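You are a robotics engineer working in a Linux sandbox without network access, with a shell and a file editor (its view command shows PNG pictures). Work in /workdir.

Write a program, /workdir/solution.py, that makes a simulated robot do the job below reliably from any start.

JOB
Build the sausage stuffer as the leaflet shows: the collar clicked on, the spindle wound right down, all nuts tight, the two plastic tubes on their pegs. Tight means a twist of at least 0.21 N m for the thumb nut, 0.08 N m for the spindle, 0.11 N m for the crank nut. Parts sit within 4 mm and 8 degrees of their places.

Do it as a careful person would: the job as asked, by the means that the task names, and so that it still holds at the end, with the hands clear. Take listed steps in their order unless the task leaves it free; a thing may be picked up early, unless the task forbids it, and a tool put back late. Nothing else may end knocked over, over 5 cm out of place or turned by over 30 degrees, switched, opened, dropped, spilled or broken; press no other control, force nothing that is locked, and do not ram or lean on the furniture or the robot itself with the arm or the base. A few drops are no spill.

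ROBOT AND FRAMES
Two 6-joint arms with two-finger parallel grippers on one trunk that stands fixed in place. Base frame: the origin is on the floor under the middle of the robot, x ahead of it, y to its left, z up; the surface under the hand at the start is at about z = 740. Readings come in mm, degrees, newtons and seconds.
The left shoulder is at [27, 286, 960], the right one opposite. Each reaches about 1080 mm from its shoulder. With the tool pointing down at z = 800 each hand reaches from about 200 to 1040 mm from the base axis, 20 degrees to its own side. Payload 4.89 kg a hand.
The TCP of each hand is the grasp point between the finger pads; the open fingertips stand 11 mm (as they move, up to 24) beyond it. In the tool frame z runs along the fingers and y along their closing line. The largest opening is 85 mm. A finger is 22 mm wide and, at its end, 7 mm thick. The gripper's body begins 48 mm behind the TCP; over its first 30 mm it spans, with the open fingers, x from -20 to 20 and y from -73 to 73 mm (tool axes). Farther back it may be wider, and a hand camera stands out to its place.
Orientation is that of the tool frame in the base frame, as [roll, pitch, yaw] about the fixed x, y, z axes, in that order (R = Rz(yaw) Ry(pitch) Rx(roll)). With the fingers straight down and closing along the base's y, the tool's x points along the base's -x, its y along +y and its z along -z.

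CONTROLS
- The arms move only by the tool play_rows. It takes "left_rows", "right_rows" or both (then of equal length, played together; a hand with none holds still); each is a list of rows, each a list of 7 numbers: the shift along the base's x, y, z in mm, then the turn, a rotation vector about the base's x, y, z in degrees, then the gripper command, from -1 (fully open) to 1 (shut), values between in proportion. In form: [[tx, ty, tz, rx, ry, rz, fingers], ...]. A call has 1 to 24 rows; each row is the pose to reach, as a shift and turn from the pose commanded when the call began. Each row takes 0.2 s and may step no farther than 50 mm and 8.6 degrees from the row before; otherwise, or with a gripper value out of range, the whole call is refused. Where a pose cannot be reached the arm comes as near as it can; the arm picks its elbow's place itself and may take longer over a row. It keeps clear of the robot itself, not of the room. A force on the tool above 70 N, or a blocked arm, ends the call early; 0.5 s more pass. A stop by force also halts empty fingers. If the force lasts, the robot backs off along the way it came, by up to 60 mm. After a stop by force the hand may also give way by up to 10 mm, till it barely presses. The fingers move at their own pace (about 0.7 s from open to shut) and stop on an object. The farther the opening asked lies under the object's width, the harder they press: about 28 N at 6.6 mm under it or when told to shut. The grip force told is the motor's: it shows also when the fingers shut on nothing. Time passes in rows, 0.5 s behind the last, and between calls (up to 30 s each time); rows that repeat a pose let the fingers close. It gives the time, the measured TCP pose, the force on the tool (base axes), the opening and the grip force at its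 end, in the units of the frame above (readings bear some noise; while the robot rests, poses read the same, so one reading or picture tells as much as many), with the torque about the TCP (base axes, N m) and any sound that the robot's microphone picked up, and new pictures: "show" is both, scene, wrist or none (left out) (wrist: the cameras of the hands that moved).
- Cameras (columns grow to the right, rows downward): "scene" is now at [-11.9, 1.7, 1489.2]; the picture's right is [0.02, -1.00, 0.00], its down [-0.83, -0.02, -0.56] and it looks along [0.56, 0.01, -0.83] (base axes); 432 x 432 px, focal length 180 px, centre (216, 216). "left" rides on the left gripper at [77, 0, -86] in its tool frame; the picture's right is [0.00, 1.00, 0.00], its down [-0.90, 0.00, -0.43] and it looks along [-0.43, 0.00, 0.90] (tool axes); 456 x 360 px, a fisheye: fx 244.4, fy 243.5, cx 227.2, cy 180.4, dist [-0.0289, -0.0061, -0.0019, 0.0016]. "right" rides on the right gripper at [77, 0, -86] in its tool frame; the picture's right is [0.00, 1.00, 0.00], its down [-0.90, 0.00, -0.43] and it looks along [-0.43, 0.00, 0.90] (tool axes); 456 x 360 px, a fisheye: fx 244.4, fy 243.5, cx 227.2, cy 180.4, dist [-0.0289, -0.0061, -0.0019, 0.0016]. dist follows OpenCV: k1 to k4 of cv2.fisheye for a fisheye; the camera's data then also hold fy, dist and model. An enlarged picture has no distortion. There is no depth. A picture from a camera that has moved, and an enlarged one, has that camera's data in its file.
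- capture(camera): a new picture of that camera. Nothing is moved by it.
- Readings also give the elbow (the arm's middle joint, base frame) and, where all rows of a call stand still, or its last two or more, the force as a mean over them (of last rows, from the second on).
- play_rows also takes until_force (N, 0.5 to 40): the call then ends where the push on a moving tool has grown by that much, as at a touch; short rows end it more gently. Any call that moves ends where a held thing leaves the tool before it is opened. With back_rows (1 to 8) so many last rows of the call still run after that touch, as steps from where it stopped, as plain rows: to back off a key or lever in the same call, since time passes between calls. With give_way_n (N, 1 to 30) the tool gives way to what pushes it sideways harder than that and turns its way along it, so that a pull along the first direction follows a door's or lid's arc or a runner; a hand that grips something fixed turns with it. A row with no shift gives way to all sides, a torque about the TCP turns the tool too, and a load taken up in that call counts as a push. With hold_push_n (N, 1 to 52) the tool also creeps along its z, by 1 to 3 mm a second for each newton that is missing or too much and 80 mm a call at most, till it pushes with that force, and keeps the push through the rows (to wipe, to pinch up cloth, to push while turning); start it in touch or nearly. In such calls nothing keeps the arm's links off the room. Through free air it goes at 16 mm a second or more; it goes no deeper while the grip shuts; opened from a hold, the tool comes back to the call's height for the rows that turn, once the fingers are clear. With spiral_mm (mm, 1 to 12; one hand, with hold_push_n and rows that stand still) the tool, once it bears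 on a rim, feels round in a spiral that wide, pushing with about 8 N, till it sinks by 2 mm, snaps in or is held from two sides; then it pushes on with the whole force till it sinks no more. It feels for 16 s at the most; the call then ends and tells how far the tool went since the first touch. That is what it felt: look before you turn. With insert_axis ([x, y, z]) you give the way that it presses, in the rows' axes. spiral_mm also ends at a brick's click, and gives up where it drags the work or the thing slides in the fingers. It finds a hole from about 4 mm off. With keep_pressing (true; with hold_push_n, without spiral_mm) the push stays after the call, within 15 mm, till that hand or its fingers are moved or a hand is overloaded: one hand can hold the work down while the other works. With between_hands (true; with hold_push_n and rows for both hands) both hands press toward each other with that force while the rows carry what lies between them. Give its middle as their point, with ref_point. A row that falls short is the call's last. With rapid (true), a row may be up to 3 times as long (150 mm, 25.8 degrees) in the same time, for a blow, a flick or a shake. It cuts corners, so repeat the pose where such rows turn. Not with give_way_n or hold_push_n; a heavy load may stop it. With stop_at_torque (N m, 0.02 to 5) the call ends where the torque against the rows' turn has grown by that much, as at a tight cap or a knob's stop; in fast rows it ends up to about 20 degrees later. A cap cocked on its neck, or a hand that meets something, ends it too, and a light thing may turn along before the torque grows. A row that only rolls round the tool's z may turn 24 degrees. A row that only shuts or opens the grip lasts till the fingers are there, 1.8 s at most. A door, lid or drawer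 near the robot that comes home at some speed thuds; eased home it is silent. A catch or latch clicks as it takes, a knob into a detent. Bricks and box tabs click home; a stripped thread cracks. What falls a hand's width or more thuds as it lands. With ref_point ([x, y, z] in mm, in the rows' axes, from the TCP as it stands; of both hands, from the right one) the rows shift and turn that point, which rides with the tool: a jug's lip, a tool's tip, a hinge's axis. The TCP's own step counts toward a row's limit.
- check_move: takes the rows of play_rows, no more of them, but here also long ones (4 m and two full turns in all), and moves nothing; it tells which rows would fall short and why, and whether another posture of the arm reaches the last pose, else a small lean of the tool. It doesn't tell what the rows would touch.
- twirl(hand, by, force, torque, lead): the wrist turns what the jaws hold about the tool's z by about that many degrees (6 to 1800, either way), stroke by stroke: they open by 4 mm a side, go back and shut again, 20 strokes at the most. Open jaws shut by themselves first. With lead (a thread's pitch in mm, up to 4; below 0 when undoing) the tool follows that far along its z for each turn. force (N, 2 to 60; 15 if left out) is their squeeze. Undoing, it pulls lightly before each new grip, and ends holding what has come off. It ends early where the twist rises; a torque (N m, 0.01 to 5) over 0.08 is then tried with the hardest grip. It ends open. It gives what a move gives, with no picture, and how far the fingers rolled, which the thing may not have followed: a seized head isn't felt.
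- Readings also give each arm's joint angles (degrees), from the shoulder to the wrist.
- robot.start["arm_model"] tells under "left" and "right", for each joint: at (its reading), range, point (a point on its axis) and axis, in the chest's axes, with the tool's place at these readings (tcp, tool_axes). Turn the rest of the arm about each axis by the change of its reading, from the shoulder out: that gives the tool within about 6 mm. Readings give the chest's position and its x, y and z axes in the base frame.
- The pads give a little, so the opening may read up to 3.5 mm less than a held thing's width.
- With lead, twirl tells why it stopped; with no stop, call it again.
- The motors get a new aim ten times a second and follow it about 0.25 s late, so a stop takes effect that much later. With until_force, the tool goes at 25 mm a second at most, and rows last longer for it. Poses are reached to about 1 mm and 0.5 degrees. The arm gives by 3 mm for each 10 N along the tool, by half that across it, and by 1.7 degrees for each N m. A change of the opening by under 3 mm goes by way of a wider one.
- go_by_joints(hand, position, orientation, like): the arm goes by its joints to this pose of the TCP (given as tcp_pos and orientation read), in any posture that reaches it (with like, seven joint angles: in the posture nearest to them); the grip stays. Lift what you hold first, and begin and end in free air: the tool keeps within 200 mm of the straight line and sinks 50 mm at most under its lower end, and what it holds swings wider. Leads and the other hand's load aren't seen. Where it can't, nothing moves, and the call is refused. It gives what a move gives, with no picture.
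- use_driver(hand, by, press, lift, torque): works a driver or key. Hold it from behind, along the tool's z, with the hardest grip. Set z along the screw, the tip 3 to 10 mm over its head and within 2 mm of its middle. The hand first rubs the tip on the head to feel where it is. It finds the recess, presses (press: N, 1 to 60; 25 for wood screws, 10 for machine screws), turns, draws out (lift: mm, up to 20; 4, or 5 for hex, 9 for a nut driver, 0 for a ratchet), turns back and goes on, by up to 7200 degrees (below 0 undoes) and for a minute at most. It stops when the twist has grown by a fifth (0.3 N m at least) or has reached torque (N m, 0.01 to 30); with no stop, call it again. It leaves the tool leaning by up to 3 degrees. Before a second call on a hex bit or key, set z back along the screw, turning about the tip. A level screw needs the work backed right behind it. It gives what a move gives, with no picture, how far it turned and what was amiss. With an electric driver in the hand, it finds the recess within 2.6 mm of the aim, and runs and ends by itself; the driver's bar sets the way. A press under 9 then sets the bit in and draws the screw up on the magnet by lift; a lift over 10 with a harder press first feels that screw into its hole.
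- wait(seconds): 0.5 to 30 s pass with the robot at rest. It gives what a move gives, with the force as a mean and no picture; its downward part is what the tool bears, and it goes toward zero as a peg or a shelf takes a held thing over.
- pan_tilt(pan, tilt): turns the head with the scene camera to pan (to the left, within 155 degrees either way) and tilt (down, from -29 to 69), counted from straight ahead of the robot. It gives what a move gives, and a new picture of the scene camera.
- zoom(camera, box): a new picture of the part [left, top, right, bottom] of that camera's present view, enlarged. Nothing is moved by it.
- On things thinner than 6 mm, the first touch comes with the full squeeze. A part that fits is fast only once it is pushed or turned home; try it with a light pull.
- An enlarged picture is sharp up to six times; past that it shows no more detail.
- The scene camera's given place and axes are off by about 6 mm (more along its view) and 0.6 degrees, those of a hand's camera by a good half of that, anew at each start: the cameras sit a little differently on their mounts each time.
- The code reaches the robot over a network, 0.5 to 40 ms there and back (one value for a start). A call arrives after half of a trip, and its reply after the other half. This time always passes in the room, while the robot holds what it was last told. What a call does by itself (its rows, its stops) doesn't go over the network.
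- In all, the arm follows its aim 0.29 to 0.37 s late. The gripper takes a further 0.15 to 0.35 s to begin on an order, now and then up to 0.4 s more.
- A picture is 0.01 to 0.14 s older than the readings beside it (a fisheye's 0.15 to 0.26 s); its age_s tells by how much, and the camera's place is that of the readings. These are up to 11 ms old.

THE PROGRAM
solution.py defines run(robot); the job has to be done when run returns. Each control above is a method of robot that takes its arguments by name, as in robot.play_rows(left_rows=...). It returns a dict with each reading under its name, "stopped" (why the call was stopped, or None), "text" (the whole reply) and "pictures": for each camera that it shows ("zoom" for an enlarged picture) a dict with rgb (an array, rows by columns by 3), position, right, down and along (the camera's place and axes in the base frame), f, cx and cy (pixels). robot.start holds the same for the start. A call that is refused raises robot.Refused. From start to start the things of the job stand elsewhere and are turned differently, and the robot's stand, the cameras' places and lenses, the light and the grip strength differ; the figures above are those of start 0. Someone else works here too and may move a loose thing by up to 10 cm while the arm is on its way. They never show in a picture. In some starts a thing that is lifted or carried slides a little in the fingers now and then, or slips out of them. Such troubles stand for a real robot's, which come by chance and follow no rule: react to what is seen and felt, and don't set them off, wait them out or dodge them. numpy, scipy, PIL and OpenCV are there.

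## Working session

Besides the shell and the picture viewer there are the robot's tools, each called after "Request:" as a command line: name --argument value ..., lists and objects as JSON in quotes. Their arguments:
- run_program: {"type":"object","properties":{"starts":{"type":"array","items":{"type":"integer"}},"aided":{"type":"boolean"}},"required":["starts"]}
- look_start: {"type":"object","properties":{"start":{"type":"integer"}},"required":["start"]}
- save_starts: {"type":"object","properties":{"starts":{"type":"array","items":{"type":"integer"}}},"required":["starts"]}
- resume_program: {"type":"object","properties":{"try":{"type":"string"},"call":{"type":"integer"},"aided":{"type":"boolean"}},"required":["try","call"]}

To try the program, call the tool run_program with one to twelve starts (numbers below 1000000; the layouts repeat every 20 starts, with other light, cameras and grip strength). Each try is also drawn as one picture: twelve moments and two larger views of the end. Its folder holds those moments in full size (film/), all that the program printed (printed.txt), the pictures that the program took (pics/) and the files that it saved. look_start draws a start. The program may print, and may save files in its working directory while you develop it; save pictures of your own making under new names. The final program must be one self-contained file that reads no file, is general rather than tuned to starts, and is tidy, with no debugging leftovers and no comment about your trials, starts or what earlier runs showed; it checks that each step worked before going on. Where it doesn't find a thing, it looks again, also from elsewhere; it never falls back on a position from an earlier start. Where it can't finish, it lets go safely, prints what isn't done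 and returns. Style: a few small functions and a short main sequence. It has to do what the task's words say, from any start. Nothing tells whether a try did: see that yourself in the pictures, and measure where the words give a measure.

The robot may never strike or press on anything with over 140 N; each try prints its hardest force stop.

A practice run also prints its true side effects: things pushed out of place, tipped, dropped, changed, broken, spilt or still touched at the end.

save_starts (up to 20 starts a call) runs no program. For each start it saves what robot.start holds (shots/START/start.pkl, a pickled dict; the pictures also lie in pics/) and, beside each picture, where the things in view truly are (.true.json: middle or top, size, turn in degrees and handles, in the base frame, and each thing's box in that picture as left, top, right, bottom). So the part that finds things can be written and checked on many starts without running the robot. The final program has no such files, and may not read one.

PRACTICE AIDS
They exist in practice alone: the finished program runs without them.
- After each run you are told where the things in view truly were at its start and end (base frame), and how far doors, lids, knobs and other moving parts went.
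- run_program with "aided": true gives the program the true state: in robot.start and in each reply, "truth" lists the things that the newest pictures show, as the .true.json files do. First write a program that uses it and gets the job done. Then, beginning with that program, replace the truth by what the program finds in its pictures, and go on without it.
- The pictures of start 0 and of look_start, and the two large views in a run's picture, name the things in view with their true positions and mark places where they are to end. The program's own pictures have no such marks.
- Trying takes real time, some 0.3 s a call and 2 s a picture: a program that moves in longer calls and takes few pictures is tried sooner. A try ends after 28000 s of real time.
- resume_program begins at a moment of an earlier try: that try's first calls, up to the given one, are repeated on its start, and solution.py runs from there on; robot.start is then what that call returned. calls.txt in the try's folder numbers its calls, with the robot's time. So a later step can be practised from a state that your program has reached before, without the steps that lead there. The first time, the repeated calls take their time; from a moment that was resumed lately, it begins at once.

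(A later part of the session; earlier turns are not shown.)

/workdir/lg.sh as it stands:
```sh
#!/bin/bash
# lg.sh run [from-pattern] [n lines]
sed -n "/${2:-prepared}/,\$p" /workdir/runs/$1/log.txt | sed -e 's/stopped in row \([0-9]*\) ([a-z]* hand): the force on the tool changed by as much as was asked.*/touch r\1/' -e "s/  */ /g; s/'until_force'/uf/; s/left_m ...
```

Request:
run_program --starts '[200,208,209,210,211,212,214,218,207,213]'

```text
start 200: the program ran to its end; ended at 1915 s after 852 calls; force stops 0; side effects: none; picture: runs/025_start200/film.png
truly, at the start (base frame, mm): stuffer base middle [439.0, -39.0, 825.0], turned -96.0 degrees; stuffer barrel middle [532.0, 164.0, 790.0], turned -88.0 degrees; steel tube middle [343.0, 129.0, 766.0], turned -88.0 degrees; locking fork middle [453.0, 152.0, 777.0], turned -88.0 degrees; piston middle [541.0, 314.0, 794.0], turned -88.0 degrees; piston seal middle [303.0, 346.0, 757.0], turned -139.0 degrees; seal plate middle [425.0, 296.0, 765.0], turned -78.0 degrees; stuffer bridge middle [530.0, -369.0, 757.0], turned -95.0 degrees; spacer middle [560.0, -200.0, 810.0], turned -90.0 degrees; washer middle [415.0, -200.0, 757.0], turned -90.0 degrees; white tube middle [660.0, -332.0, 752.0], turned -100.0 degrees; spacer middle [560.0, -255.0, 810.0], turned -90.0 degrees; washer middle [415.0, -255.0, 757.0], turned -90.0 degrees; black tube middle [676.0, -355.0, 782.0], turned 170.0 degrees; crank middle [443.0, -352.0, 775.0], turned -117.0 degrees; stem collar middle [295.0, 246.0, 755.0], turned -55.0 degrees
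truly, at the end (base frame, mm): stuffer base middle [432.0, -88.0, 825.0], turned -87.0 degrees; stuffer barrel middle [418.0, -89.0, 798.0], turned -86.0 degrees; steel tube middle [338.0, -94.0, 773.0], turned -86.0 degrees; locking fork middle [374.0, -91.0, 785.0], turned -87.0 degrees; piston middle [432.0, -90.0, 806.0], turned -175.0 degrees; piston seal middle [432.0, -89.0, 772.0], turned -136.0 degrees; seal plate middle [432.0, -91.0, 786.0], turned 104.0 degrees; stuffer bridge middle [432.0, -87.0, 890.0], turned 93.0 degrees; spacer middle [428.0, -14.0, 818.0], turned -51.0 degrees; washer middle [429.0, -13.0, 894.0], turned -31.0 degrees; white tube middle [361.0, -19.0, 798.0], turned -27.0 degrees; spacer middle [435.0, -161.0, 818.0], turned -111.0 degrees; washer middle [435.0, -161.0, 894.0], turned -66.0 degrees; black tube middle [368.0, -163.0, 798.0], turned 176.0 degrees; crank middle [434.0, -115.0, 953.0], turned -86.0 degrees; stem collar middle [432.0, -90.0, 802.0], turned -24.0 degrees
Trouble with the piston: it has been moved.
Had to stop: the right hand fell short of its aim.
Not done: crank
t 1915 cpu 177 rss 295

start 208: the program ran to its end; ended at 1003 s after 357 calls; force stops 0; side effects: none; picture: runs/025_start208/film.png
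truly, at the start (base frame, mm): stuffer base middle [530.0, 20.0, 825.0], turned -90.0 degrees; stuffer barrel middle [340.0, 12.0, 782.0], turned -44.0 degrees; steel tube middle [391.0, 206.0, 766.0], turned -91.0 degrees; locking fork middle [503.0, 224.0, 777.0], turned -91.0 degrees; piston middle [597.0, 383.0, 794.0], turned -91.0 degrees; piston seal middle [355.0, 367.0, 756.0], turned -170.0 degrees; seal plate middle [493.0, 385.0, 765.0], turned -91.0 degrees; stuffer bridge middle [539.0, -187.0, 765.0], turned -103.0 degrees; spacer middle [610.0, -150.0, 810.0], turned -90.0 degrees; washer middle [465.0, -150.0, 757.0], turned -90.0 degrees; white tube middle [610.0, -290.0, 790.0], turned -90.0 degrees; spacer middle [610.0, -205.0, 810.0], turned -90.0 degrees; washer middle [465.0, -205.0, 757.0], turned -90.0 degrees; black tube middle [654.0, -476.0, 782.0], turned -2.0 degrees; crank middle [305.0, -371.0, 768.0], turned 68.0 degrees; stem collar middle [474.0, 286.0, 755.0], turned 76.0 degrees
truly, at the end (base frame, mm): stuffer base middle [530.0, 20.0, 825.0], turned -90.0 degrees; stuffer barrel middle [602.0, 235.0, 790.0], turned 152.0 degrees; steel tube middle [391.0, 206.0, 766.0], turned -91.0 degrees; locking fork middle [503.0, 224.0, 777.0], turned -91.0 degrees; piston middle [597.0, 383.0, 794.0], turned -91.0 degrees; piston seal middle [355.0, 367.0, 756.0], turned -170.0 degrees; seal plate middle [493.0, 385.0, 765.0], turned -91.0 degrees; stuffer bridge middle [539.0, -187.0, 765.0], turned -103.0 degrees; spacer middle [610.0, -150.0, 810.0], turned -90.0 degrees; washer middle [465.0, -150.0, 757.0], turned -90.0 degrees; white tube middle [610.0, -290.0, 790.0], turned -90.0 degrees; spacer middle [610.0, -205.0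, 810.0], turned -90.0 degrees; washer middle [465.0, -205.0, 757.0], turned -90.0 degrees; black tube middle [654.0, -476.0, 782.0], turned -2.0 degrees; crank middle [305.0, -371.0, 768.0], turned 68.0 degrees; stem collar middle [474.0, 286.0, 755.0], turned 76.0 degrees
Trouble with the barrel: it does not go in.
Trouble with the barrel: it does not go in.
Trouble with the barrel: it does not go in.
Trouble with the barrel: it does not go in.
Trouble with the barrel: it has slipped out of the fingers.
Trouble with the barrel: it does not go in.
Trouble with the barrel: it does not go in.
Trouble with the barrel: it does not go in.
Trouble with the barrel: it does not go in.
Not done: barrel, steel tube, fork, piston, seal, seal plate, collar, spacer, spacer, bridge, washer, washer, thumb nut, thumb nut, spindle, crank, crank nut, white tube, black tube
t 1003 cpu 87 rss 233

start 209: the program ran to its end; ended at 1300 s after 602 calls; force stops 0; side effects: none; picture: runs/025_start209/film.png
truly, at the start (base frame, mm): stuffer base middle [560.0, -17.0, 825.0], turned -94.0 degrees; stuffer barrel middle [626.0, 179.0, 790.0], turned -88.0 degrees; steel tube middle [438.0, 141.0, 766.0], turned -88.0 degrees; locking fork middle [548.0, 165.0, 777.0], turned -88.0 degrees; piston middle [633.0, 329.0, 794.0], turned -88.0 degrees; piston seal middle [404.0, 415.0, 749.0], turned 128.0 degrees; seal plate middle [523.0, 341.0, 764.0], turned 8.0 degrees; stuffer bridge middle [584.0, -232.0, 765.0], turned 95.0 degrees; spacer middle [660.0, -200.0, 810.0], turned -90.0 degrees; washer middle [515.0, -200.0, 757.0], turned -90.0 degrees; white tube middle [628.0, -412.0, 790.0], turned -164.0 degrees; spacer middle [660.0, -255.0, 810.0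], turned -90.0 degrees; washer middle [515.0, -255.0, 757.0], turned -90.0 degrees; black tube middle [724.0, -495.0, 751.0], turned 39.0 degrees; crank middle [759.0, -342.0, 763.0], turned 109.0 degrees; stem collar middle [391.0, 238.0, 755.0], turned -75.0 degrees
truly, at the end (base frame, mm): stuffer base middle [561.0, -17.0, 825.0], turned -94.0 degrees; stuffer barrel middle [548.0, -16.0, 798.0], turned -96.0 degrees; steel tube middle [467.0, -8.0, 773.0], turned -95.0 degrees; locking fork middle [503.0, -13.0, 785.0], turned -94.0 degrees; piston middle [560.0, -17.0, 806.0], turned -179.0 degrees; piston seal middle [560.0, -17.0, 772.0], turned -21.0 degrees; seal plate middle [560.0, -18.0, 786.0], turned -101.0 degrees; stuffer bridge middle [584.0, -232.0, 765.0], turned 95.0 degrees; spacer middle [566.0, 57.0, 818.0], turned -140.0 degrees; washer middle [515.0, -200.0, 757.0], turned -90.0 degrees; white tube middle [628.0, -412.0, 790.0], turned -164.0 degrees; spacer middle [626.0, -94.0, 763.0], turned -93.0 degrees; washer middle [515.0, -255.0, 757.0], turned -90.0 degrees; black tube middle [724.0, -495.0, 751.0], turned 39.0 degrees; crank middle [759.0, -342.0, 763.0], turned 109.0 degrees; stem collar middle [560.0, -17.0, 802.0], turned -67.0 degrees
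Trouble with the steel tube: it does not go in.
Trouble with the steel tube: it does not go in.
Trouble with the spacer: it has been moved.
Trouble with the spacer: it has been moved.
Trouble with the spacer: it has been moved.
Trouble with the spacer: the fingers missed it.
Trouble with the spacer: the fingers missed it.
Trouble with the spacer: the fingers missed it.
Trouble with the spacer: it has been moved.
Trouble with the spacer: it has been moved.
Trouble with the spacer: it has been moved.
Trouble with the spacer: the fingers missed it.
Trouble with the spacer: the fingers missed it.
Trouble with the spacer: it has been moved.
Trouble with the spacer: it has been moved.
Not done: spacer, bridge, washer, washer, thumb nut, thumb nut, spindle, crank, crank nut, white tube, black tube
t 1300 cpu 329 rss 253

start 210: the program ran to its end; ended at 782 s after 412 calls; force stops 0; side effects: none; picture: runs/025_start210/film.png
truly, at the start (base frame, mm): stuffer base middle [554.0, -96.0, 825.0], turned -92.0 degrees; stuffer barrel middle [634.0, 120.0, 790.0], turned -90.0 degrees; steel tube middle [444.0, 90.0, 766.0], turned -90.0 degrees; locking fork middle [555.0, 110.0, 777.0], turned -90.0 degrees; piston middle [647.0, 270.0, 794.0], turned -90.0 degrees; piston seal middle [391.0, 355.0, 749.0], turned -154.0 degrees; seal plate middle [543.0, 270.0, 765.0], turned -90.0 degrees; stuffer bridge middle [585.0, -320.0, 765.0], turned -90.0 degrees; spacer middle [660.0, -250.0, 810.0], turned -90.0 degrees; washer middle [515.0, -250.0, 757.0], turned -90.0 degrees; white tube middle [672.0, -359.0, 790.0], turned -139.0 degrees; spacer middle [660.0, -305.0, 810.0], turned -90.0 degrees; washer middle [515.0, -305.0, 757.0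], turned -90.0 degrees; black tube middle [673.0, -556.0, 751.0], turned -4.0 degrees; crank middle [478.0, -477.0, 771.0], turned 170.0 degrees; stem collar middle [346.0, 146.0, 747.0], turned -173.0 degrees
truly, at the end (base frame, mm): stuffer base middle [554.0, -96.0, 825.0], turned -92.0 degrees; stuffer barrel middle [542.0, -96.0, 798.0], turned -93.0 degrees; steel tube middle [462.0, -92.0, 773.0], turned -92.0 degrees; locking fork middle [497.0, -93.0, 785.0], turned -92.0 degrees; piston middle [554.0, -98.0, 806.0], turned -150.0 degrees; piston seal middle [555.0, -96.0, 777.0], turned 48.0 degrees; seal plate middle [543.0, 270.0, 765.0], turned -90.0 degrees; stuffer bridge middle [585.0, -320.0, 765.0], turned -90.0 degrees; spacer middle [660.0, -250.0, 810.0], turned -90.0 degrees; washer middle [515.0, -250.0, 757.0], turned -90.0 degrees; white tube middle [672.0, -359.0, 790.0], turned -139.0 degrees; spacer middle [660.0, -305.0, 810.0], turned -90.0 degrees; washer middle [515.0, -305.0, 757.0], turned -90.0 degrees; black tube middle [673.0, -556.0, 751.0], turned -4.0 degrees; crank middle [478.0, -477.0, 771.0], turned 170.0 degrees; stem collar middle [346.0, 146.0, 747.0], turned -173.0 degrees
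Trouble with the steel tube: it has been moved.
Trouble with the seal: there is no room to grip it.
Trouble with the seal: there is no room to grip it.
Trouble with the seal: there is no room to grip it.
Trouble with the seal: there is no room to grip it.
Trouble with the seal: there is no room to grip it.
Trouble with the seal: there is no room to grip it.
Trouble with the seal: there is no room to grip it.
Trouble with the seal: there is no room to grip it.
Trouble with the seal: there is no room to grip it.
Trouble with the seal: there is no room to grip it.
Trouble with the seal: there is no room to grip it.
Trouble with the seal: there is no room to grip it.
Trouble with the seal: there is no room to grip it.
Not done: seal, seal plate, collar, spacer, spacer, bridge, washer, washer, thumb nut, thumb nut, spindle, crank, crank nut, white tube, black tube
t 782 cpu 119 rss 253

start 211: the program ran to its end; ended at 2231 s after 964 calls; force stops 0; side effects: none; picture: runs/025_start211/film.png
truly, at the start (base frame, mm): stuffer base middle [640.0, -184.0, 825.0], turned -83.0 degrees; stuffer barrel middle [724.0, 18.0, 790.0], turned -93.0 degrees; steel tube middle [533.0, -3.0, 766.0], turned -93.0 degrees; locking fork middle [645.0, 12.0, 777.0], turned -93.0 degrees; piston middle [745.0, 167.0, 794.0], turned -93.0 degrees; piston seal middle [477.0, 166.0, 754.0], turned 103.0 degrees; seal plate middle [615.0, 268.0, 754.0], turned -96.0 degrees; stuffer bridge middle [711.0, -442.0, 764.0], turned -89.0 degrees; spacer middle [760.0, -350.0, 810.0], turned -90.0 degrees; washer middle [615.0, -350.0, 757.0], turned -90.0 degrees; white tube middle [760.0, -490.0, 790.0], turned -90.0 degrees; spacer middle [760.0, -405.0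, 810.0], turned -90.0 degrees; washer middle [615.0, -405.0, 757.0], turned -90.0 degrees; black tube middle [861.0, -599.0, 751.0], turned 104.0 degrees; crank middle [524.0, -488.0, 771.0], turned 97.0 degrees; stem collar middle [576.0, 69.0, 755.0], turned 141.0 degrees
truly, at the end (base frame, mm): stuffer base middle [640.0, -184.0, 825.0], turned -83.0 degrees; stuffer barrel middle [627.0, -185.0, 798.0], turned -82.0 degrees; steel tube middle [547.0, -196.0, 773.0], turned -83.0 degrees; locking fork middle [583.0, -192.0, 785.0], turned -83.0 degrees; piston middle [641.0, -183.0, 806.0], turned 16.0 degrees; piston seal middle [641.0, -183.0, 772.0], turned 40.0 degrees; seal plate middle [641.0, -183.0, 786.0], turned 105.0 degrees; stuffer bridge middle [640.0, -184.0, 890.0], turned 97.0 degrees; spacer middle [631.0, -110.0, 818.0], turned -60.0 degrees; washer middle [630.0, -110.0, 894.0], turned -128.0 degrees; white tube middle [564.0, -121.0, 798.0], turned -68.0 degrees; spacer middle [650.0, -258.0, 818.0], turned -131.0 degrees; washer middle [650.0, -258.0, 894.0], turned -61.0 degrees; black tube middle [583.0, -265.0, 798.0], turned -122.0 degrees; crank middle [646.0, -211.0, 951.0], turned -78.0 degrees; stem collar middle [641.0, -183.0, 802.0], turned 54.0 degrees
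Trouble with the washer: the fingers missed it.
Trouble with the crank nut: the right hand fell short of its aim.
t 2231 cpu 187 rss 281

start 212: the program ran to its end; ended at 1938 s after 799 calls; force stops 0; side effects: none; picture: runs/025_start212/film.png
truly, at the start (base frame, mm): stuffer base middle [483.0, -76.0, 825.0], turned 84.0 degrees; stuffer barrel middle [621.0, 115.0, 790.0], turned -93.0 degrees; steel tube middle [430.0, 94.0, 766.0], turned -93.0 degrees; locking fork middle [542.0, 109.0, 777.0], turned -93.0 degrees; piston middle [641.0, 265.0, 794.0], turned -93.0 degrees; piston seal middle [372.0, 285.0, 755.0], turned -66.0 degrees; seal plate middle [527.0, 281.0, 765.0], turned -58.0 degrees; stuffer bridge middle [597.0, -294.0, 765.0], turned 93.0 degrees; spacer middle [660.0, -250.0, 810.0], turned -90.0 degrees; washer middle [515.0, -250.0, 757.0], turned -90.0 degrees; white tube middle [767.0, -387.0, 752.0], turned 98.0 degrees; spacer middle [660.0, -305.0, 810.0], turned -90.0 degrees; washer middle [515.0, -305.0, 757.0], turned -90.0 degrees; black tube middle [629.0, -465.0, 790.0], turned 10.0 degrees; crank middle [729.0, -515.0, 763.0], turned -55.0 degrees; stem collar middle [401.0, 196.0, 755.0], turned -82.0 degrees
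truly, at the end (base frame, mm): stuffer base middle [483.0, -76.0, 825.0], turned 84.0 degrees; stuffer barrel middle [496.0, -78.0, 798.0], turned 85.0 degrees; steel tube middle [576.0, -86.0, 773.0], turned 85.0 degrees; locking fork middle [540.0, -83.0, 785.0], turned -97.0 degrees; piston middle [483.0, -76.0, 806.0], turned -156.0 degrees; piston seal middle [483.0, -76.0, 772.0], turned -179.0 degrees; seal plate middle [483.0, -77.0, 786.0], turned -133.0 degrees; stuffer bridge middle [483.0, -77.0, 890.0], turned -96.0 degrees; spacer middle [474.0, -150.0, 818.0], turned 180.0 degrees; washer middle [475.0, -150.0, 894.0], turned -89.0 degrees; white tube middle [543.0, -157.0, 798.0], turned 137.0 degrees; spacer middle [492.0, -2.0, 818.0], turned -155.0 degrees; washer middle [492.0, -3.0, 894.0], turned -66.0 degrees; black tube middle [559.0, -11.0, 798.0], turned 125.0 degrees; crank middle [471.0, -52.0, 951.0], turned 116.0 degrees; stem collar middle [483.0, -76.0, 802.0], turned -73.0 degrees
Trouble with the barrel: it has slipped out of the fingers.
t 1938 cpu 178 rss 260

start 214: the program ran to its end; ended at 1793 s after 748 calls; force stops 0; side effects: none; picture: runs/025_start214/film.png
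truly, at the start (base frame, mm): stuffer base middle [566.0, -163.0, 825.0], turned -92.0 degrees; stuffer barrel middle [634.0, 20.0, 790.0], turned -90.0 degrees; steel tube middle [444.0, -10.0, 766.0], turned -90.0 degrees; locking fork middle [555.0, 10.0, 777.0], turned -90.0 degrees; piston middle [647.0, 170.0, 794.0], turned -90.0 degrees; piston seal middle [373.0, 228.0, 753.0], turned -50.0 degrees; seal plate middle [502.0, 200.0, 765.0], turned -10.0 degrees; stuffer bridge middle [564.0, -378.0, 765.0], turned 120.0 degrees; spacer middle [660.0, -350.0, 810.0], turned -90.0 degrees; washer middle [515.0, -350.0, 757.0], turned -90.0 degrees; white tube middle [670.0, -527.0, 790.0], turned -104.0 degrees; spacer middle [660.0, -405.0, 810.0], turned -90.0 degrees; washer middle [515.0, -405.0, 757.0], turned -90.0 degrees; black tube middle [703.0, -613.0, 782.0], turned 76.0 degrees; crank middle [517.0, -592.0, 759.0], turned 10.0 degrees; stem collar middle [523.0, 58.0, 755.0], turned 28.0 degrees
truly, at the end (base frame, mm): stuffer base middle [566.0, -163.0, 825.0], turned -91.0 degrees; stuffer barrel middle [553.0, -162.0, 798.0], turned -90.0 degrees; steel tube middle [472.0, -163.0, 773.0], turned -89.0 degrees; locking fork middle [508.0, -162.0, 785.0], turned -91.0 degrees; piston middle [566.0, -161.0, 806.0], turned -130.0 degrees; piston seal middle [567.0, -161.0, 772.0], turned -86.0 degrees; seal plate middle [566.0, -162.0, 786.0], turned -128.0 degrees; stuffer bridge middle [566.0, -163.0, 890.0], turned -91.0 degrees; spacer middle [568.0, -89.0, 818.0], turned -156.0 degrees; washer middle [567.0, -89.0, 894.0], turned -84.0 degrees; white tube middle [500.0, -88.0, 798.0], turned -55.0 degrees; spacer middle [564.0,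 -236.0, 818.0], turned 94.0 degrees; washer middle [564.0, -237.0, 894.0], turned -87.0 degrees; black tube middle [497.0, -234.0, 798.0], turned 74.0 degrees; crank middle [565.0, -190.0, 951.0], turned -93.0 degrees; stem collar middle [566.0, -161.0, 802.0], turned 23.0 degrees
Trouble with the spacer: the right hand fell short of its aim.
Trouble with the crank: the right hand was stopped: stopped in row 19 (right hand): the arm was blocked; the commanded pose is now the measured one.
t 1793 cpu 160 rss 270

start 218: the program ran to its end; ended at 2148 s after 950 calls; force stops 0; side effects: none; picture: runs/025_start218/film.png
truly, at the start (base frame, mm): stuffer base middle [670.0, -138.0, 825.0], turned -89.0 degrees; stuffer barrel middle [718.0, 66.0, 790.0], turned -91.0 degrees; steel tube middle [528.0, 40.0, 766.0], turned -91.0 degrees; locking fork middle [639.0, 58.0, 777.0], turned -91.0 degrees; piston middle [734.0, 216.0, 794.0], turned -91.0 degrees; piston seal middle [491.0, 243.0, 756.0], turned 16.0 degrees; seal plate middle [628.0, 295.0, 755.0], turned -12.0 degrees; stuffer bridge middle [676.0, -370.0, 765.0], turned -89.0 degrees; spacer middle [749.0, -298.0, 810.0], turned -89.0 degrees; washer middle [604.0, -301.0, 757.0], turned -89.0 degrees; white tube middle [752.0, -403.0, 790.0], turned -164.0 degrees; spacer middle [750.0, -353.0, 810.0], turned -89.0 degrees; washer middle [605.0, -356.0, 757.0], turned -89.0 degrees; black tube middle [762.0, -609.0, 751.0], turned 22.0 degrees; crank middle [600.0, -399.0, 760.0], turned -20.0 degrees; stem collar middle [510.0, 145.0, 755.0], turned 62.0 degrees
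truly, at the end (base frame, mm): stuffer base middle [670.0, -138.0, 825.0], turned -89.0 degrees; stuffer barrel middle [657.0, -137.0, 798.0], turned -90.0 degrees; steel tube middle [576.0, -137.0, 773.0], turned -92.0 degrees; locking fork middle [613.0, -139.0, 785.0], turned -90.0 degrees; piston middle [671.0, -137.0, 806.0], turned -7.0 degrees; piston seal middle [671.0, -137.0, 772.0], turned -84.0 degrees; seal plate middle [670.0, -137.0, 786.0], turned -23.0 degrees; stuffer bridge middle [670.0, -138.0, 890.0], turned 91.0 degrees; spacer middle [670.0, -64.0, 818.0], turned -158.0 degrees; washer middle [669.0, -63.0, 894.0], turned -114.0 degrees; white tube middle [602.0, -66.0, 798.0], turned 123.0 degrees; spacer middle [671.0, -212.0, 818.0], turned -88.0 degrees; washer middle [672.0, -212.0, 894.0], turned -67.0 degrees; black tube middle [762.0, -609.0, 751.0], turned 22.0 degrees; crank middle [679.0, -164.0, 951.0], turned -71.0 degrees; stem collar middle [671.0, -137.0, 802.0], turned 76.0 degrees
Trouble with the spacer: it is nowhere to be seen.
Trouble with the black tube: the right hand was stopped: stopped in row 10 (right hand): the arm was blocked; the commanded pose is now the measured one.
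Trouble with the black tube: the right hand was stopped: stopped in row 9 (right hand): the arm was blocked; the commanded pose is now the measured one.
Trouble with the black tube: the right hand was stopped: stopped in row 10 (right hand): the arm was blocked; the commanded pose is now the measured one.
Trouble with the black tube: the right hand was stopped: stopped in row 9 (right hand): the arm was blocked; the commanded pose is now the measured one.
Trouble with the black tube: the right hand was stopped: stopped in row 10 (right hand): the arm was blocked (forearm on something outside); the commanded pose is now the measured one.
Trouble with the black tube: the right hand was stopped: stopped in row 9 (right hand): the arm was blocked; the commanded pose is now the measured one.
Trouble with the black tube: the right hand was stopped: stopped in row 10 (right hand): the arm was blocked; the commanded pose is now the measured one.
Trouble with the black tube: the right hand was stopped: stopped in row 9 (right hand): the arm was blocked; the commanded pose is now the measured one.
Trouble with the black tube: the right hand was stopped: stopped in row 10 (right hand): the arm was blocked (forearm on something outside); the commanded pose is now the measured one.
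Trouble with the black tube: the right hand was stopped: stopped in row 9 (right hand): the arm was blocked; the commanded pose is now the measured one.
Trouble with the black tube: the right hand was stopped: stopped in row 10 (right hand): the arm was blocked; the commanded pose is now the measured one.
Trouble with the black tube: the right hand was stopped: stopped in row 9 (right hand): the arm was blocked; the commanded pose is now the measured one.
Trouble with the black tube: the right hand was stopped: stopped in row 10 (right hand): the arm was blocked; the commanded pose is now the measured one.
Trouble with the black tube: the right hand was stopped: stopped in row 9 (right hand): the arm was blocked; the commanded pose is now the measured one.
Not done: black tube
t 2148 cpu 247 rss 290

start 207: the program ran to its end; ended at 2487 s after 1098 calls; force stops 0; side effects: none; picture: runs/025_start207/film.png
truly, at the start (base frame, mm): stuffer base middle [580.0, 20.0, 825.0], turned -90.0 degrees; stuffer barrel middle [634.0, 220.0, 790.0], turned -90.0 degrees; steel tube middle [444.0, 190.0, 766.0], turned -90.0 degrees; locking fork middle [555.0, 210.0, 777.0], turned -90.0 degrees; piston middle [647.0, 370.0, 794.0], turned -90.0 degrees; piston seal middle [397.0, 429.0, 753.0], turned -137.0 degrees; seal plate middle [543.0, 370.0, 765.0], turned -90.0 degrees; stuffer bridge middle [655.0, -416.0, 749.0], turned -179.0 degrees; spacer middle [660.0, -150.0, 810.0], turned -90.0 degrees; washer middle [515.0, -150.0, 757.0], turned -90.0 degrees; white tube middle [602.0, -288.0, 790.0], turned 139.0 degrees; spacer middle [660.0, -205.0, 810.0], turned -90.0 degrees; washer middle [515.0, -205.0, 757.0], turned -90.0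 degrees; black tube middle [690.0, -350.0, 790.0], turned 73.0 degrees; crank middle [754.0, -305.0, 763.0], turned 83.0 degrees; stem collar middle [364.0, 291.0, 751.0], turned -129.0 degrees
truly, at the end (base frame, mm): stuffer base middle [580.0, 20.0, 825.0], turned -90.0 degrees; stuffer barrel middle [567.0, 20.0, 798.0], turned -90.0 degrees; steel tube middle [486.0, 20.0, 773.0], turned -90.0 degrees; locking fork middle [522.0, 21.0, 785.0], turned -90.0 degrees; piston middle [580.0, 19.0, 806.0], turned -149.0 degrees; piston seal middle [580.0, 20.0, 772.0], turned 54.0 degrees; seal plate middle [580.0, 19.0, 786.0], turned 144.0 degrees; stuffer bridge middle [580.0, 19.0, 890.0], turned -90.0 degrees; spacer middle [579.0, 94.0, 818.0], turned -157.0 degrees; washer middle [579.0, 94.0, 894.0], turned -113.0 degrees; white tube middle [512.0, 94.0, 798.0], turned 104.0 degrees; spacer middle [579.0, -54.0, 818.0], turned -38.0 degrees; washer middle [579.0, -54.0, 894.0], turned -103.0 degrees; black tube middle [511.0, -54.0, 798.0], turned 37.0 degrees; crank middle [580.0, -8.0, 951.0], turned -91.0 degrees; stem collar middle [580.0, 19.0, 802.0], turned -134.0 degrees
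Trouble with the seal: there is no room to grip it.
Trouble with the seal: there is no room to grip it.
Trouble with the seal: there is no room to grip it.
Trouble with the seal: there is no room to grip it.
Trouble with the seal: there is no room to grip it.
Trouble with the seal: there is no room to grip it.
Trouble with the seal: there is no room to grip it.
Trouble with the seal: there is no room to grip it.
Trouble with the seal: there is no room to grip it.
Trouble with the seal: there is no room to grip it.
Trouble with the crank: it has slipped out of the fingers.
t 2487 cpu 209 rss 285

start 213: the program ran to its end; ended at 2658 s after 1193 calls; force stops 0; side effects: none; picture: runs/025_start213/film.png
truly, at the start (base frame, mm): stuffer base middle [500.0, -34.0, 825.0], turned -90.0 degrees; stuffer barrel middle [561.0, 154.0, 790.0], turned -93.0 degrees; steel tube middle [370.0, 136.0, 766.0], turned -93.0 degrees; locking fork middle [481.0, 149.0, 777.0], turned -93.0 degrees; piston middle [583.0, 303.0, 794.0], turned -93.0 degrees; piston seal middle [332.0, 343.0, 755.0], turned 33.0 degrees; seal plate middle [466.0, 403.0, 754.0], turned 38.0 degrees; stuffer bridge middle [535.0, -270.0, 765.0], turned -90.0 degrees; spacer middle [610.0, -200.0, 810.0], turned -90.0 degrees; washer middle [465.0, -200.0, 757.0], turned -90.0 degrees; white tube middle [601.0, -314.0, 790.0], turned -171.0 degrees; spacer middle [610.0, -255.0, 810.0], turned -90.0 degrees; washer middle [465.0, -255.0, 757.0], turned -90.0 degrees; black tube middle [511.0, -510.0, 751.0], turned -172.0 degrees; crank middle [673.0, -415.0, 763.0], turned 68.0 degrees; stem collar middle [421.0, 199.0, 755.0], turned -45.0 degrees
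truly, at the end (base frame, mm): stuffer base middle [500.0, -34.0, 825.0], turned -90.0 degrees; stuffer barrel middle [486.0, -34.0, 798.0], turned -90.0 degrees; steel tube middle [405.0, -34.0, 773.0], turned 90.0 degrees; locking fork middle [442.0, -34.0, 785.0], turned -90.0 degrees; piston middle [498.0, -33.0, 806.0], turned -146.0 degrees; piston seal middle [498.0, -33.0, 772.0], turned 38.0 degrees; seal plate middle [497.0, -34.0, 786.0], turned 173.0 degrees; stuffer bridge middle [500.0, -34.0, 890.0], turned -90.0 degrees; spacer middle [500.0, 40.0, 818.0], turned -41.0 degrees; washer middle [500.0, 39.0, 894.0], turned -112.0 degrees; white tube middle [433.0, 39.0, 798.0], turned 137.0 degrees; spacer middle [500.0, -108.0, 818.0], turned -23.0 degrees; washer middle [500.0, -108.0, 894.0], turned -79.0 degrees; black tube middle [511.0, -510.0, 751.0], turned -172.0 degrees; crank middle [517.0, -55.0, 951.0], turned -52.0 degrees; stem collar middle [498.0, -33.0, 802.0], turned -27.0 degrees
ocked (forearm on something outside); the commanded pose is now the measured one.
Trouble with the black tube: the right hand was stopped: stopped in row 11 (right hand): the arm was blocked (forearm on something outside); the commanded pose is now the measured one.
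Trouble with the black tube: the right hand was stopped: stopped in row 12 (right hand): the arm was blocked (forearm on something outside); the commanded pose is now the measured one.
Trouble with the black tube: the right hand was stopped: stopped in row 11 (right hand): the arm was blocked; the commanded pose is now the measured one.
Trouble with the black tube: the right hand was stopped: stopped in row 12 (right hand): the arm was blocked (forearm on something outside); the commanded pose is now the measured one.
Trouble with the black tube: the right hand was stopped: stopped in row 11 (right hand): the arm was blocked (forearm on something outside); the commanded pose is now the measured one.
Trouble with the black tube: the right hand was stopped: stopped in row 12 (right hand): the arm was blocked (forearm on something outside); the commanded pose is now the measured one.
Trouble with the black tube: the right hand was stopped: stopped in row 11 (right hand): the arm was blocked (forearm on something outside); the commanded pose is now the measured one.
Trouble with the black tube: the right hand was stopped: stopped in row 12 (right hand): the arm was blocked (forearm on something outside); the commanded pose is now the measured one.
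Trouble with the black tube: the right hand was stopped: stopped in row 11 (right hand): the arm was blocked (forearm on something outside); the commanded pose is now the measured one.
Trouble with the black tube: the right hand was stopped: stopped in row 12 (right hand): the arm was blocked (forearm on something outside); the commanded pose is now the measured one.
Trouble with the black tube: the right hand was stopped: stopped in row 11 (right hand): the arm was blocked (forearm on something outside); the commanded pose is now the measured one.
Trouble with the black tube: the right hand was stopped: stopped in row 12 (right hand): the arm was blocked (forearm on something outside); the commanded pose is now the measured one.
Trouble with the black tube: the right hand was stopped: stopped in row 11 (right hand): the arm was blocked (forearm on something outside); the commanded pose is now the measured one.
Not done: black tube
t 2658 cpu 268 rss 273
```

```bash
cd /workdir; sort -k3 -n /tmp/free.log | tail -1; pkill -f "free -m"; echo ---200; tail -32 runs/025_start200/log.txt | sed -e 's/left_mean force.*//' | cut -c1-260; echo ---208; ./lg.sh 025_start208 "=====" 70 260
```

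```text
Mem:            3987        2060        1784          13         374        1926
---200
 805 1825.8 fit#288 measure CRANK sup 0.28 moved [ 1.6 -2.8 -2.  -1.3  0.3 -3.1] at [435.4 -33.8 929.1] tilt 0.7
 807 1829.4     9r [  45.5   -4.  -125.8   -4.2   -1.    24.9] r  -> [462.3 -92.  988.1] F [-0.1 -0.3  0.4] w 40.5 0.0  
 810 1833.2     15r [-64.2  12.3  -0.4   0.    0.2 -70.1] r  -> [398.5 -79.  987.7] F [ 0.3 -0.2  0. ] w 40.5 0.0  
 813 1837.0     15r [-11.1  64.8  -0.    0.   -0.2 -70. ] r  -> [387.4 -14.1 987.2] F [ 0.9 -0.1  0. ] w 40.5 0.1  
 814 1837.0 fit#289 find CRANK sup 0.56 moved [-6.5 -0.3 -0.3 -4.2 -1.9 -0.3] at [ 360.8 -127.9  743.7] tilt 89.8
 814 1837.0 SEARCH crank [439.5 -39.3 749.4] 130 -> [ 390.8 -108.3  745.1] tilt 90
 816 1845.8     10r [-26.4 -92.5 -79.7  -0.9  -3.9  23.2] r  -> [ 361.3 -106.9  907.7] F [-0.5  0.5  0.2] w 40.5 0.0  
 819 1850.4     19r [ 26.2 -84.9 -20.2  15.1 -16.1  89. ] r  -> [ 386.4 -191.7  887.7] F [-1.1 -0.6  0.6] w 40.5 0.1  
 820 1850.4 fit#290 measure CRANK sup 0.41 moved [-1.5  0.1  0.4  4.3 -0.8  0.1] at [ 359.2 -127.8  744.1] tilt 85.4
 820 1850.4 fit#291 measure CRANK sup 0.93 moved [ 4.5 -1.6 -0.9 -5.2  1.9  0.9] at [ 361.9 -119.1  741.2] tilt 80.8
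 822 1854.5     14r [  39.8 -249.6  250.1  -23.9    0.7   -1. ] r  -> [ 426.8 -441.6 1138.5] F [-0.9  0.2  0.3] w 40.5 0.0  
 825 1858.5     16r [-125.    97.7   -0.7    0.    -0.   -70. ] r  -> [ 302.1 -343.7 1138.1] F [-0.5 -0.4 -0.8] w 40.5 0.0  
 828 1862.3     15r [ 48.7 149.9  -0.3   0.3  -0.2 -70.1] r  -> [ 350.7 -193.1 1136.9] F [-0.3  1.1 -0.4] w 40.5 0.1  
 829 1862.3 fit#292 find CRANK sup 0.36 moved [  6.9  23.  -23.8  16.7   1.5  -4.2] at [412.5 -92.5 736.3] tilt 73.4
 829 1862.3 SEARCH crank [ 433.5 -303.8  749.4] 300 -> [436.  -65.9 731. ] tilt 73
 831 1879.3     13r [  -5.6  130.7 -213.9   -6.5  -12.6   50.8] r  -> [344.5 -62.6 922.3] F [0.3 1.1 0.2] w 40.5 0.1  
 834 1884.9     23r [  87.  -126.2  -18.1    7.5   -8.1   89.7] r  -> [ 433.4 -189.   904.1] F [ 0.2 -0.8 -0.4] w 40.5 0.1  
 835 1884.9 fit#293 measure CRANK sup 0.00 moved [0. 0. 0. 0. 0. 0.] at [412.5 -92.5 736.3] tilt 73.4
 835 1884.9 fit#294 measure CRANK sup 0.00 moved [0. 0. 0. 0. 0. 0.] at [425.2 -75.7 751.7] tilt 71.8
 837 1888.0     10r [ 43.2  67.2 145.4 -23.7  -5.   26.6] r  -> [ 476.1 -122.7 1050.3] F [ 0.2  0.2 -0.7] w 40.5 0.1  
 840 1891.8     15r [-101.8   19.7   -0.8    0.     0.2  -70. ] r  -> [ 374.  -102.6 1049.5] F [ 0.4 -0.7 -0.4] w 40.5 0.0  
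 843 1895.5     15r [-17.1 102.2  -0.   -0.2   0.1 -70. ] r  -> [ 356.    -0.3 1049.4] F [ 0.8 -0.6  0. ] w 40.5 0.0  
 844 1895.5 fit#295 find CRANK sup 0.28 moved [ 1.1 -1.5  1.5  9.4 -5.3  3.5] at [ 427.1 -121.1  753. ] tilt 152.8
 844 1895.5 SEARCH crank [438.8 -39.3 749.4] 200 -> [ 461.6 -124.6  743.8] tilt 153
 846 1906.2     9r [  50.1 -115.  -100.8   -1.1   -4.1   16.2] r  -> [ 408.6 -107.8  962.8] F [ 7.1 21.3 29.2] w 43.6 15.1  
 846 1906.2 TROUBLE locate the right hand fell short of its aim
 846 1906.2 > finish
 848 1910.3     17r [  -8.6 -412.2  126.6   -0.2   22.9    8.6] r  -> [ 397.6 -527.9 1074.6] F [ 0.4 -0.4 -0.4] w 40.2 0.1  
 848 1910.3 > recover
 849 1911.8     2r [0. 0. 0. 0. 0. 0.] l  -> [ 399.5  521.  1089.8] F [-0.1  0.9  0.4] w 23.9 0.1  
 850 1913.2     2r [0. 0. 0. 0. 0. 0.] r  -> [ 397.6 -527.8 1074.6] F [0.3 0.3 0.1] w 47.4 0.1  
 852 1915.1     6r [ 2.4  7.8 14.8  1.6 -0.9 -0.4] r  -> [ 399.9 -520.3 1089.9] F [-0.1 -1.   0.3] w 47.4 0.1  
---208
 58 94.8 ===== 0 barrel
 58 94.8 > locate barrel
 60 128.6 20r [-156.5 -395.3 -60.9 16.5 12.7 103.9] r -> [ 401.4 -519.6 1090.2] F [0.6 0.2 0. ] w 85.1 0.0 
 62 133.1 19r [ -88.9 -501.7 -125.5 -1.7 -21.9 -9.8] l -> [310.7 17.9 963.2] F [ 0.8 -1.1 1.1] w 85.2 0.1 
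 65 137.5 18r [ 49.8 32.9 0.6 -0.5 0.1 -89.7] l -> [360.2 50. 963.5] F [0.6 0.2 0.1] w 85.2 0.2 
 66 137.5 fit#23 measure BARREL sup 0.55 moved [ 0.3 -1.3 0.6 -1.5 0.5 5.9] at [348. 21.2 740.2] tilt 0.1
 66 137.5 > take barrel
 66 137.5 > approach barrel
 68 144.8 24r [ 7.6 -68. -107.2 16.3 21.8 124.5] l -> [366.8 -18.3 856. ] F [ 0.1 -0.2 -0.6] w 17.2 0.0 
 68 144.8 grip cost 0.0 lean 0 open 18 back 35 room 12 left
 69 144.8 fit#24 take BARREL sup 0.61 moved [ 0.3 0. 0. 0. -0.1 0.1] at [348.4 21.2 740.2] tilt 0.2
 69 144.8 fit#25 take BARREL sup 0.51 moved [ 0.2 0.2 0. 0.2 -0.1 2.5] at [348.2 21.4 740.2] tilt 0.3
 70 147.5 9r [ 2.9 1.1 -34.7 0.3 -0. 2.9] l {uf: 4.0} -> [370.9 -16. 821.2] F [0.3 0.2 0.8] w 17.2 0.1 
 71 149.1 2r [0. 0. 0. 0. 0. 0.] l -> [370.9 -15.9 821.2] F [-0.1 0.6 0.6] w 4.2 32.3 
 71 149.1 > put
 71 149.1 > hover
 72 150.7 4r [ 0. 0. 30. 0. 0. 0.] l -> [370.9 -16.5 852.1] F [ 0. 0.1 -2.9] w 4.2 32.2 
 74 156.7 24r [ 114.5 34.8 124.8 -0.2 0.6 -120. ] l -> [485.6 18. 975.6] F [ 0. -0.8 -3.7] w 4.2 31.8 
 75 158.4 5r [ 0. 0. -105.7 0. 0. 0. ] l -> [486.2 17.9 872. ] F [ 0.8 -0.7 -3.6] w 4.2 31.8 
 75 158.4 > check_host
 76 158.4 fit#26 check_host BASE sup 0.47 moved [ 0.9 0.8 -0. -0. 0. 0.2] at [530.3 20.7 739.6] tilt 0.0
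 77 158.4 fit#27 check_load BARREL sup 0.57 moved [-0.7 -2. 0. 0.5 -0. -1.4] at [527.9 19.2 790.8] tilt 0.8
 78 159.8 2r [ 0.4 2.1 -14.3 -0.2 -0.7 -1.5] l -> [486. 20.1 856.5] F [ 0.5 -0.2 -3.3] w 4.2 32.1 
 79 160.7 1r [ 0.4 -0.4 1.1 0. 0. 0. ] l -> [485.9 20.1 857.2] F [ 0.2 -0.1 -2.8] w 4.2 32.1 
 80 161.5 1r [ 0.5 -0.4 0.4 0. 0. 0. ] l -> [487. 19.9 857.2] F [-0.8 0. -3.5] w 4.2 32.0 
 81 162.4 1r [-0.6 -0.2 0.4 0. 0. 0. ] l -> [486. 19.3 858.1] F [-0.6 1.2 -2.9] w 4.2 31.7 
 81 162.4 place [529.4 19.9 755.6] final lean 1 misfit 0.6 0.2
 81 162.4 > feed
 82 164.6 7r [ 0. 0. -9.5 0. 0. 0. ] l {uf: 4.0} -> [485.8 19.7 849.4] F [-0.4 -0.6 -2.2] w 4.2 31.9 STOP touch r7
 83 175.3 2r [0. 0. 0. 0. 0. 0.] l {push: 9, , 'spiral_mm': 4} -> [484.3 17.5 843.1] F [ 1.3 -0.9 -2.7] w 4.2 32.3 STOP stopped in row 2 (left hand): it sank and bears again, or is held from two sides; the commanded pose is now the measured one  the left tool 
 84 176.3 1r [ 0. 0. -2.9 0. 0. 0. ] l {uf: 4.0} -> [484.2 17.3 843. ] F [ 0.7 0.1 -2. ] w 4.2 31.2 STOP touch r1
 85 192.5 2r [0. 0. 0. 0. 0. 0.] l {push: 9, , 'spiral_mm': 4} -> [483.2 11.8 839.1] F [ 0.6 -0.8 -1.5] w 4.2 32.1 STOP stopped in row 2 (left hand): it sank and bears again, or is held from two sides; the commanded pose is now the measured one  the left tool 
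 86 193.5 6r [ 0. 0. -7.7 0. 0. 0. ] l {uf: 4.0} -> [483.1 11.9 839.2] F [ 0.6 0.2 -1.8] w 4.2 31.6 STOP touch r3
 87 210.8 2r [0. 0. 0. 0. 0. 0.] l {push: 9, , 'spiral_mm': 4} -> [481.7 14.5 837.2] F [2. 0. 3.7] w 4.2 31.5  the left tool went since the first touch: [-1.1, 2.4, -1.9]
 88 211.9 5r [ 0. 0. -6.4 0. 0. 0. ] l {uf: 4.0} -> [481.7 14.7 837.5] F [ 0.2 -0.9 -0.8] w 4.2 31.8 STOP touch r3
 89 226.8 2r [0. 0. 0. 0. 0. 0.] l {push: 9, , 'spiral_mm': 4} -> [482. 10.6 837.6] F [ 1.1 0.8 -2.2] w 4.2 31.8 STOP stopped in row 2 (left hand): it sank and bears again, or is held from two sides; the commanded pose is now the measured one  the left tool we
 90 227.8 5r [ 0. 0. -7.2 0. 0. 0. ] l {uf: 4.0} -> [481.9 10.8 837.7] F [-0.3 1.2 -2.2] w 4.2 31.7 STOP touch r3
 91 245.1 2r [0. 0. 0. 0. 0. 0.] l {push: 9, , 'spiral_mm': 4} -> [480.7 9.7 835.4] F [ 1.6 -1.4 3.8] w 4.2 32.3  the left tool went since the first touch: [-1.4, -1.2, -2.1]
 92 246.3 3r [ 0. 0. 23.4 0. 0. 0. ] l -> [478.2 10.4 856. ] F [ 0.2 0.2 -3.8] w 4.2 31.8 
 92 246.3 TROUBLE feed it does not go in
 92 246.3 > recover
 93 247.4 2r [0. 0. 0. 0. 0. 0.] r -> [ 401.6 -519.5 1090.2] F [ 0. -0.6 0.4] w 85.1 0.1 
 93 247.4 > put
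 93 247.4 > hover
 94 249.0 4r [ 0. 0. 30. 0. 0. 0.] l -> [479.3 10.9 886.2] F [ 0.1 0.3 -3.3] w 4.2 31.9 
 96 251.2 7r [ 7.3 9.1 -15.5 -5.6 3.7 -6.3] l -> [487.3 19.4 870.3] F [-0.4 -0.3 -2.9] w 4.2 31.8 
 96 251.2 > check_host
 97 251.2 fit#28 check_host BASE sup 0.47 moved [ 0.5 1.2 -0. -0. 0. 0.1] at [529.9 21. 739.6] tilt 0.0
 98 251.2 fit#29 check_load BARREL sup 0.57 moved [-0.2 -0.3 -2.6 0.2 -0.4 -3.5] at [530. 19. 792.3] tilt 0.5
 99 252.5 2r [ -0.6 2.8 -15.3 0.5 -0. -3.4] l -> [487.6 22.7 855.6] F [ 0.1 -0.2 -3.2] w 4.2 31.6 
 100 253.4 1r [-1. -0.9 -0.6 0. 0. 0. ] l -> [486.4 21.7 854.3] F [-1.2 -0.1 -3.5] w 4.2 31.7 
 100 253.4 place [529.4 19.9 755.6] final lean 1 misfit 0.2 0.2
 100 253.4 > feed
 101 255.3 6r [ 0. 0. -8.3 0. 0. 0. ] l {uf: 4.0} -> [486.5 21.6 847.1] F [ 0.3 1.5 -3.3] w 4.2 31.8 
 102 256.2 2r [ 0. 0. -8.5 0. 0. 0. ] l {uf: 4.0} -> [486.5 21.7 846.8] F [ 0.2 0.7 -2.6] w 4.2 31.3 STOP touch r2
 103 262.3 2r [0. 0. 0. 0. 0. 0.] l {push: 9, , 'spiral_mm': 4} -> [484.7 20.7 839.4] F [ 1.4 -0.2 -2.6] w 4.2 31.6 STOP stopped in row 2 (left hand): it sank and bears again, or is held from two sides; the commanded pose is now the measured one  the left tool
 104 263.2 1r [ 0. 0. -1.1 0. 0. 0. ] l {uf: 4.0} -> [484.7 20.6 839.3] F [ 0.8 -1.4 -0.4] w 4.2 31.4 
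 105 264.4 6r [ 0. 0. -8.5 0. 0. 0. ] l {uf: 4.0} -> [484.6 20.1 838.6] F [ 0.8 -0.4 -2.5] w 4.2 32.1 STOP touch r4
 106 274.6 2r [0. 0. 0. 0. 0. 0.] l {push: 9, , 'spiral_mm': 4} -> [484. 15.6 837.2] F [ 1.2 0.2 -1.3] w 4.2 32.6 STOP stopped in row 2 (left hand): it sank and bears again, or is held from two sides; the commanded pose is now the measured one  the left tool w
 107 275.7 5r [ 0. 0. -7.3 0. 0. 0. ] l {uf: 4.0} -> [484.1 15.6 837.3] F [ 0.7 0.3 -2. ] w 4.2 32.2 STOP touch r3
 108 292.9 2r [0. 0. 0. 0. 0. 0.] l {push: 9, , 'spiral_mm': 4} -> [479.4 15.8 834.8] F [12.2 4.9 1.9] w 4.3 31.9  the left tool went since the first touch: [-4.6, -0.2, -2.3]
 109 294.1 5r [ 0. 0. -7.4 0. 0. 0. ] l {uf: 4.0} -> [479.5 15.9 834.8] F [ 4.2 1.2 -1.4] w 4.1 31.8 STOP touch r3
 110 311.4 2r [0. 0. 0. 0. 0. 0.] l {push: 9, , 'spiral_mm': 4} -> [481. 14. 835.5] F [ 1.2 11.2 7.2] w 4.2 32.0  the left tool went since the first touch: [1.6, -2.0, 0.8]
 111 312.6 3r [ 0. 0. 20.9 0. 0. 0. ] l -> [479.7 10. 852.5] F [-0.6 0.5 -3.8] w 3.8 32.2 
 111 312.6 TROUBLE feed it does not go in
 111 312.6 > recover
 112 313.7 2r [0. 0. 0. 0. 0. 0.] r -> [ 401.6 -519.5 1090.2] F [-0.1 -0.7 -0.1] w 85.1 0.0 
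 112 313.7 > put
 112 313.7 > hover
 113 315.3 4r [ 0. 0. 30. 0. 0. 0.] l -> [479.1 11.3 883.1] F [-0.4 -0.1 -3.5] w 3.8 32.0 
```

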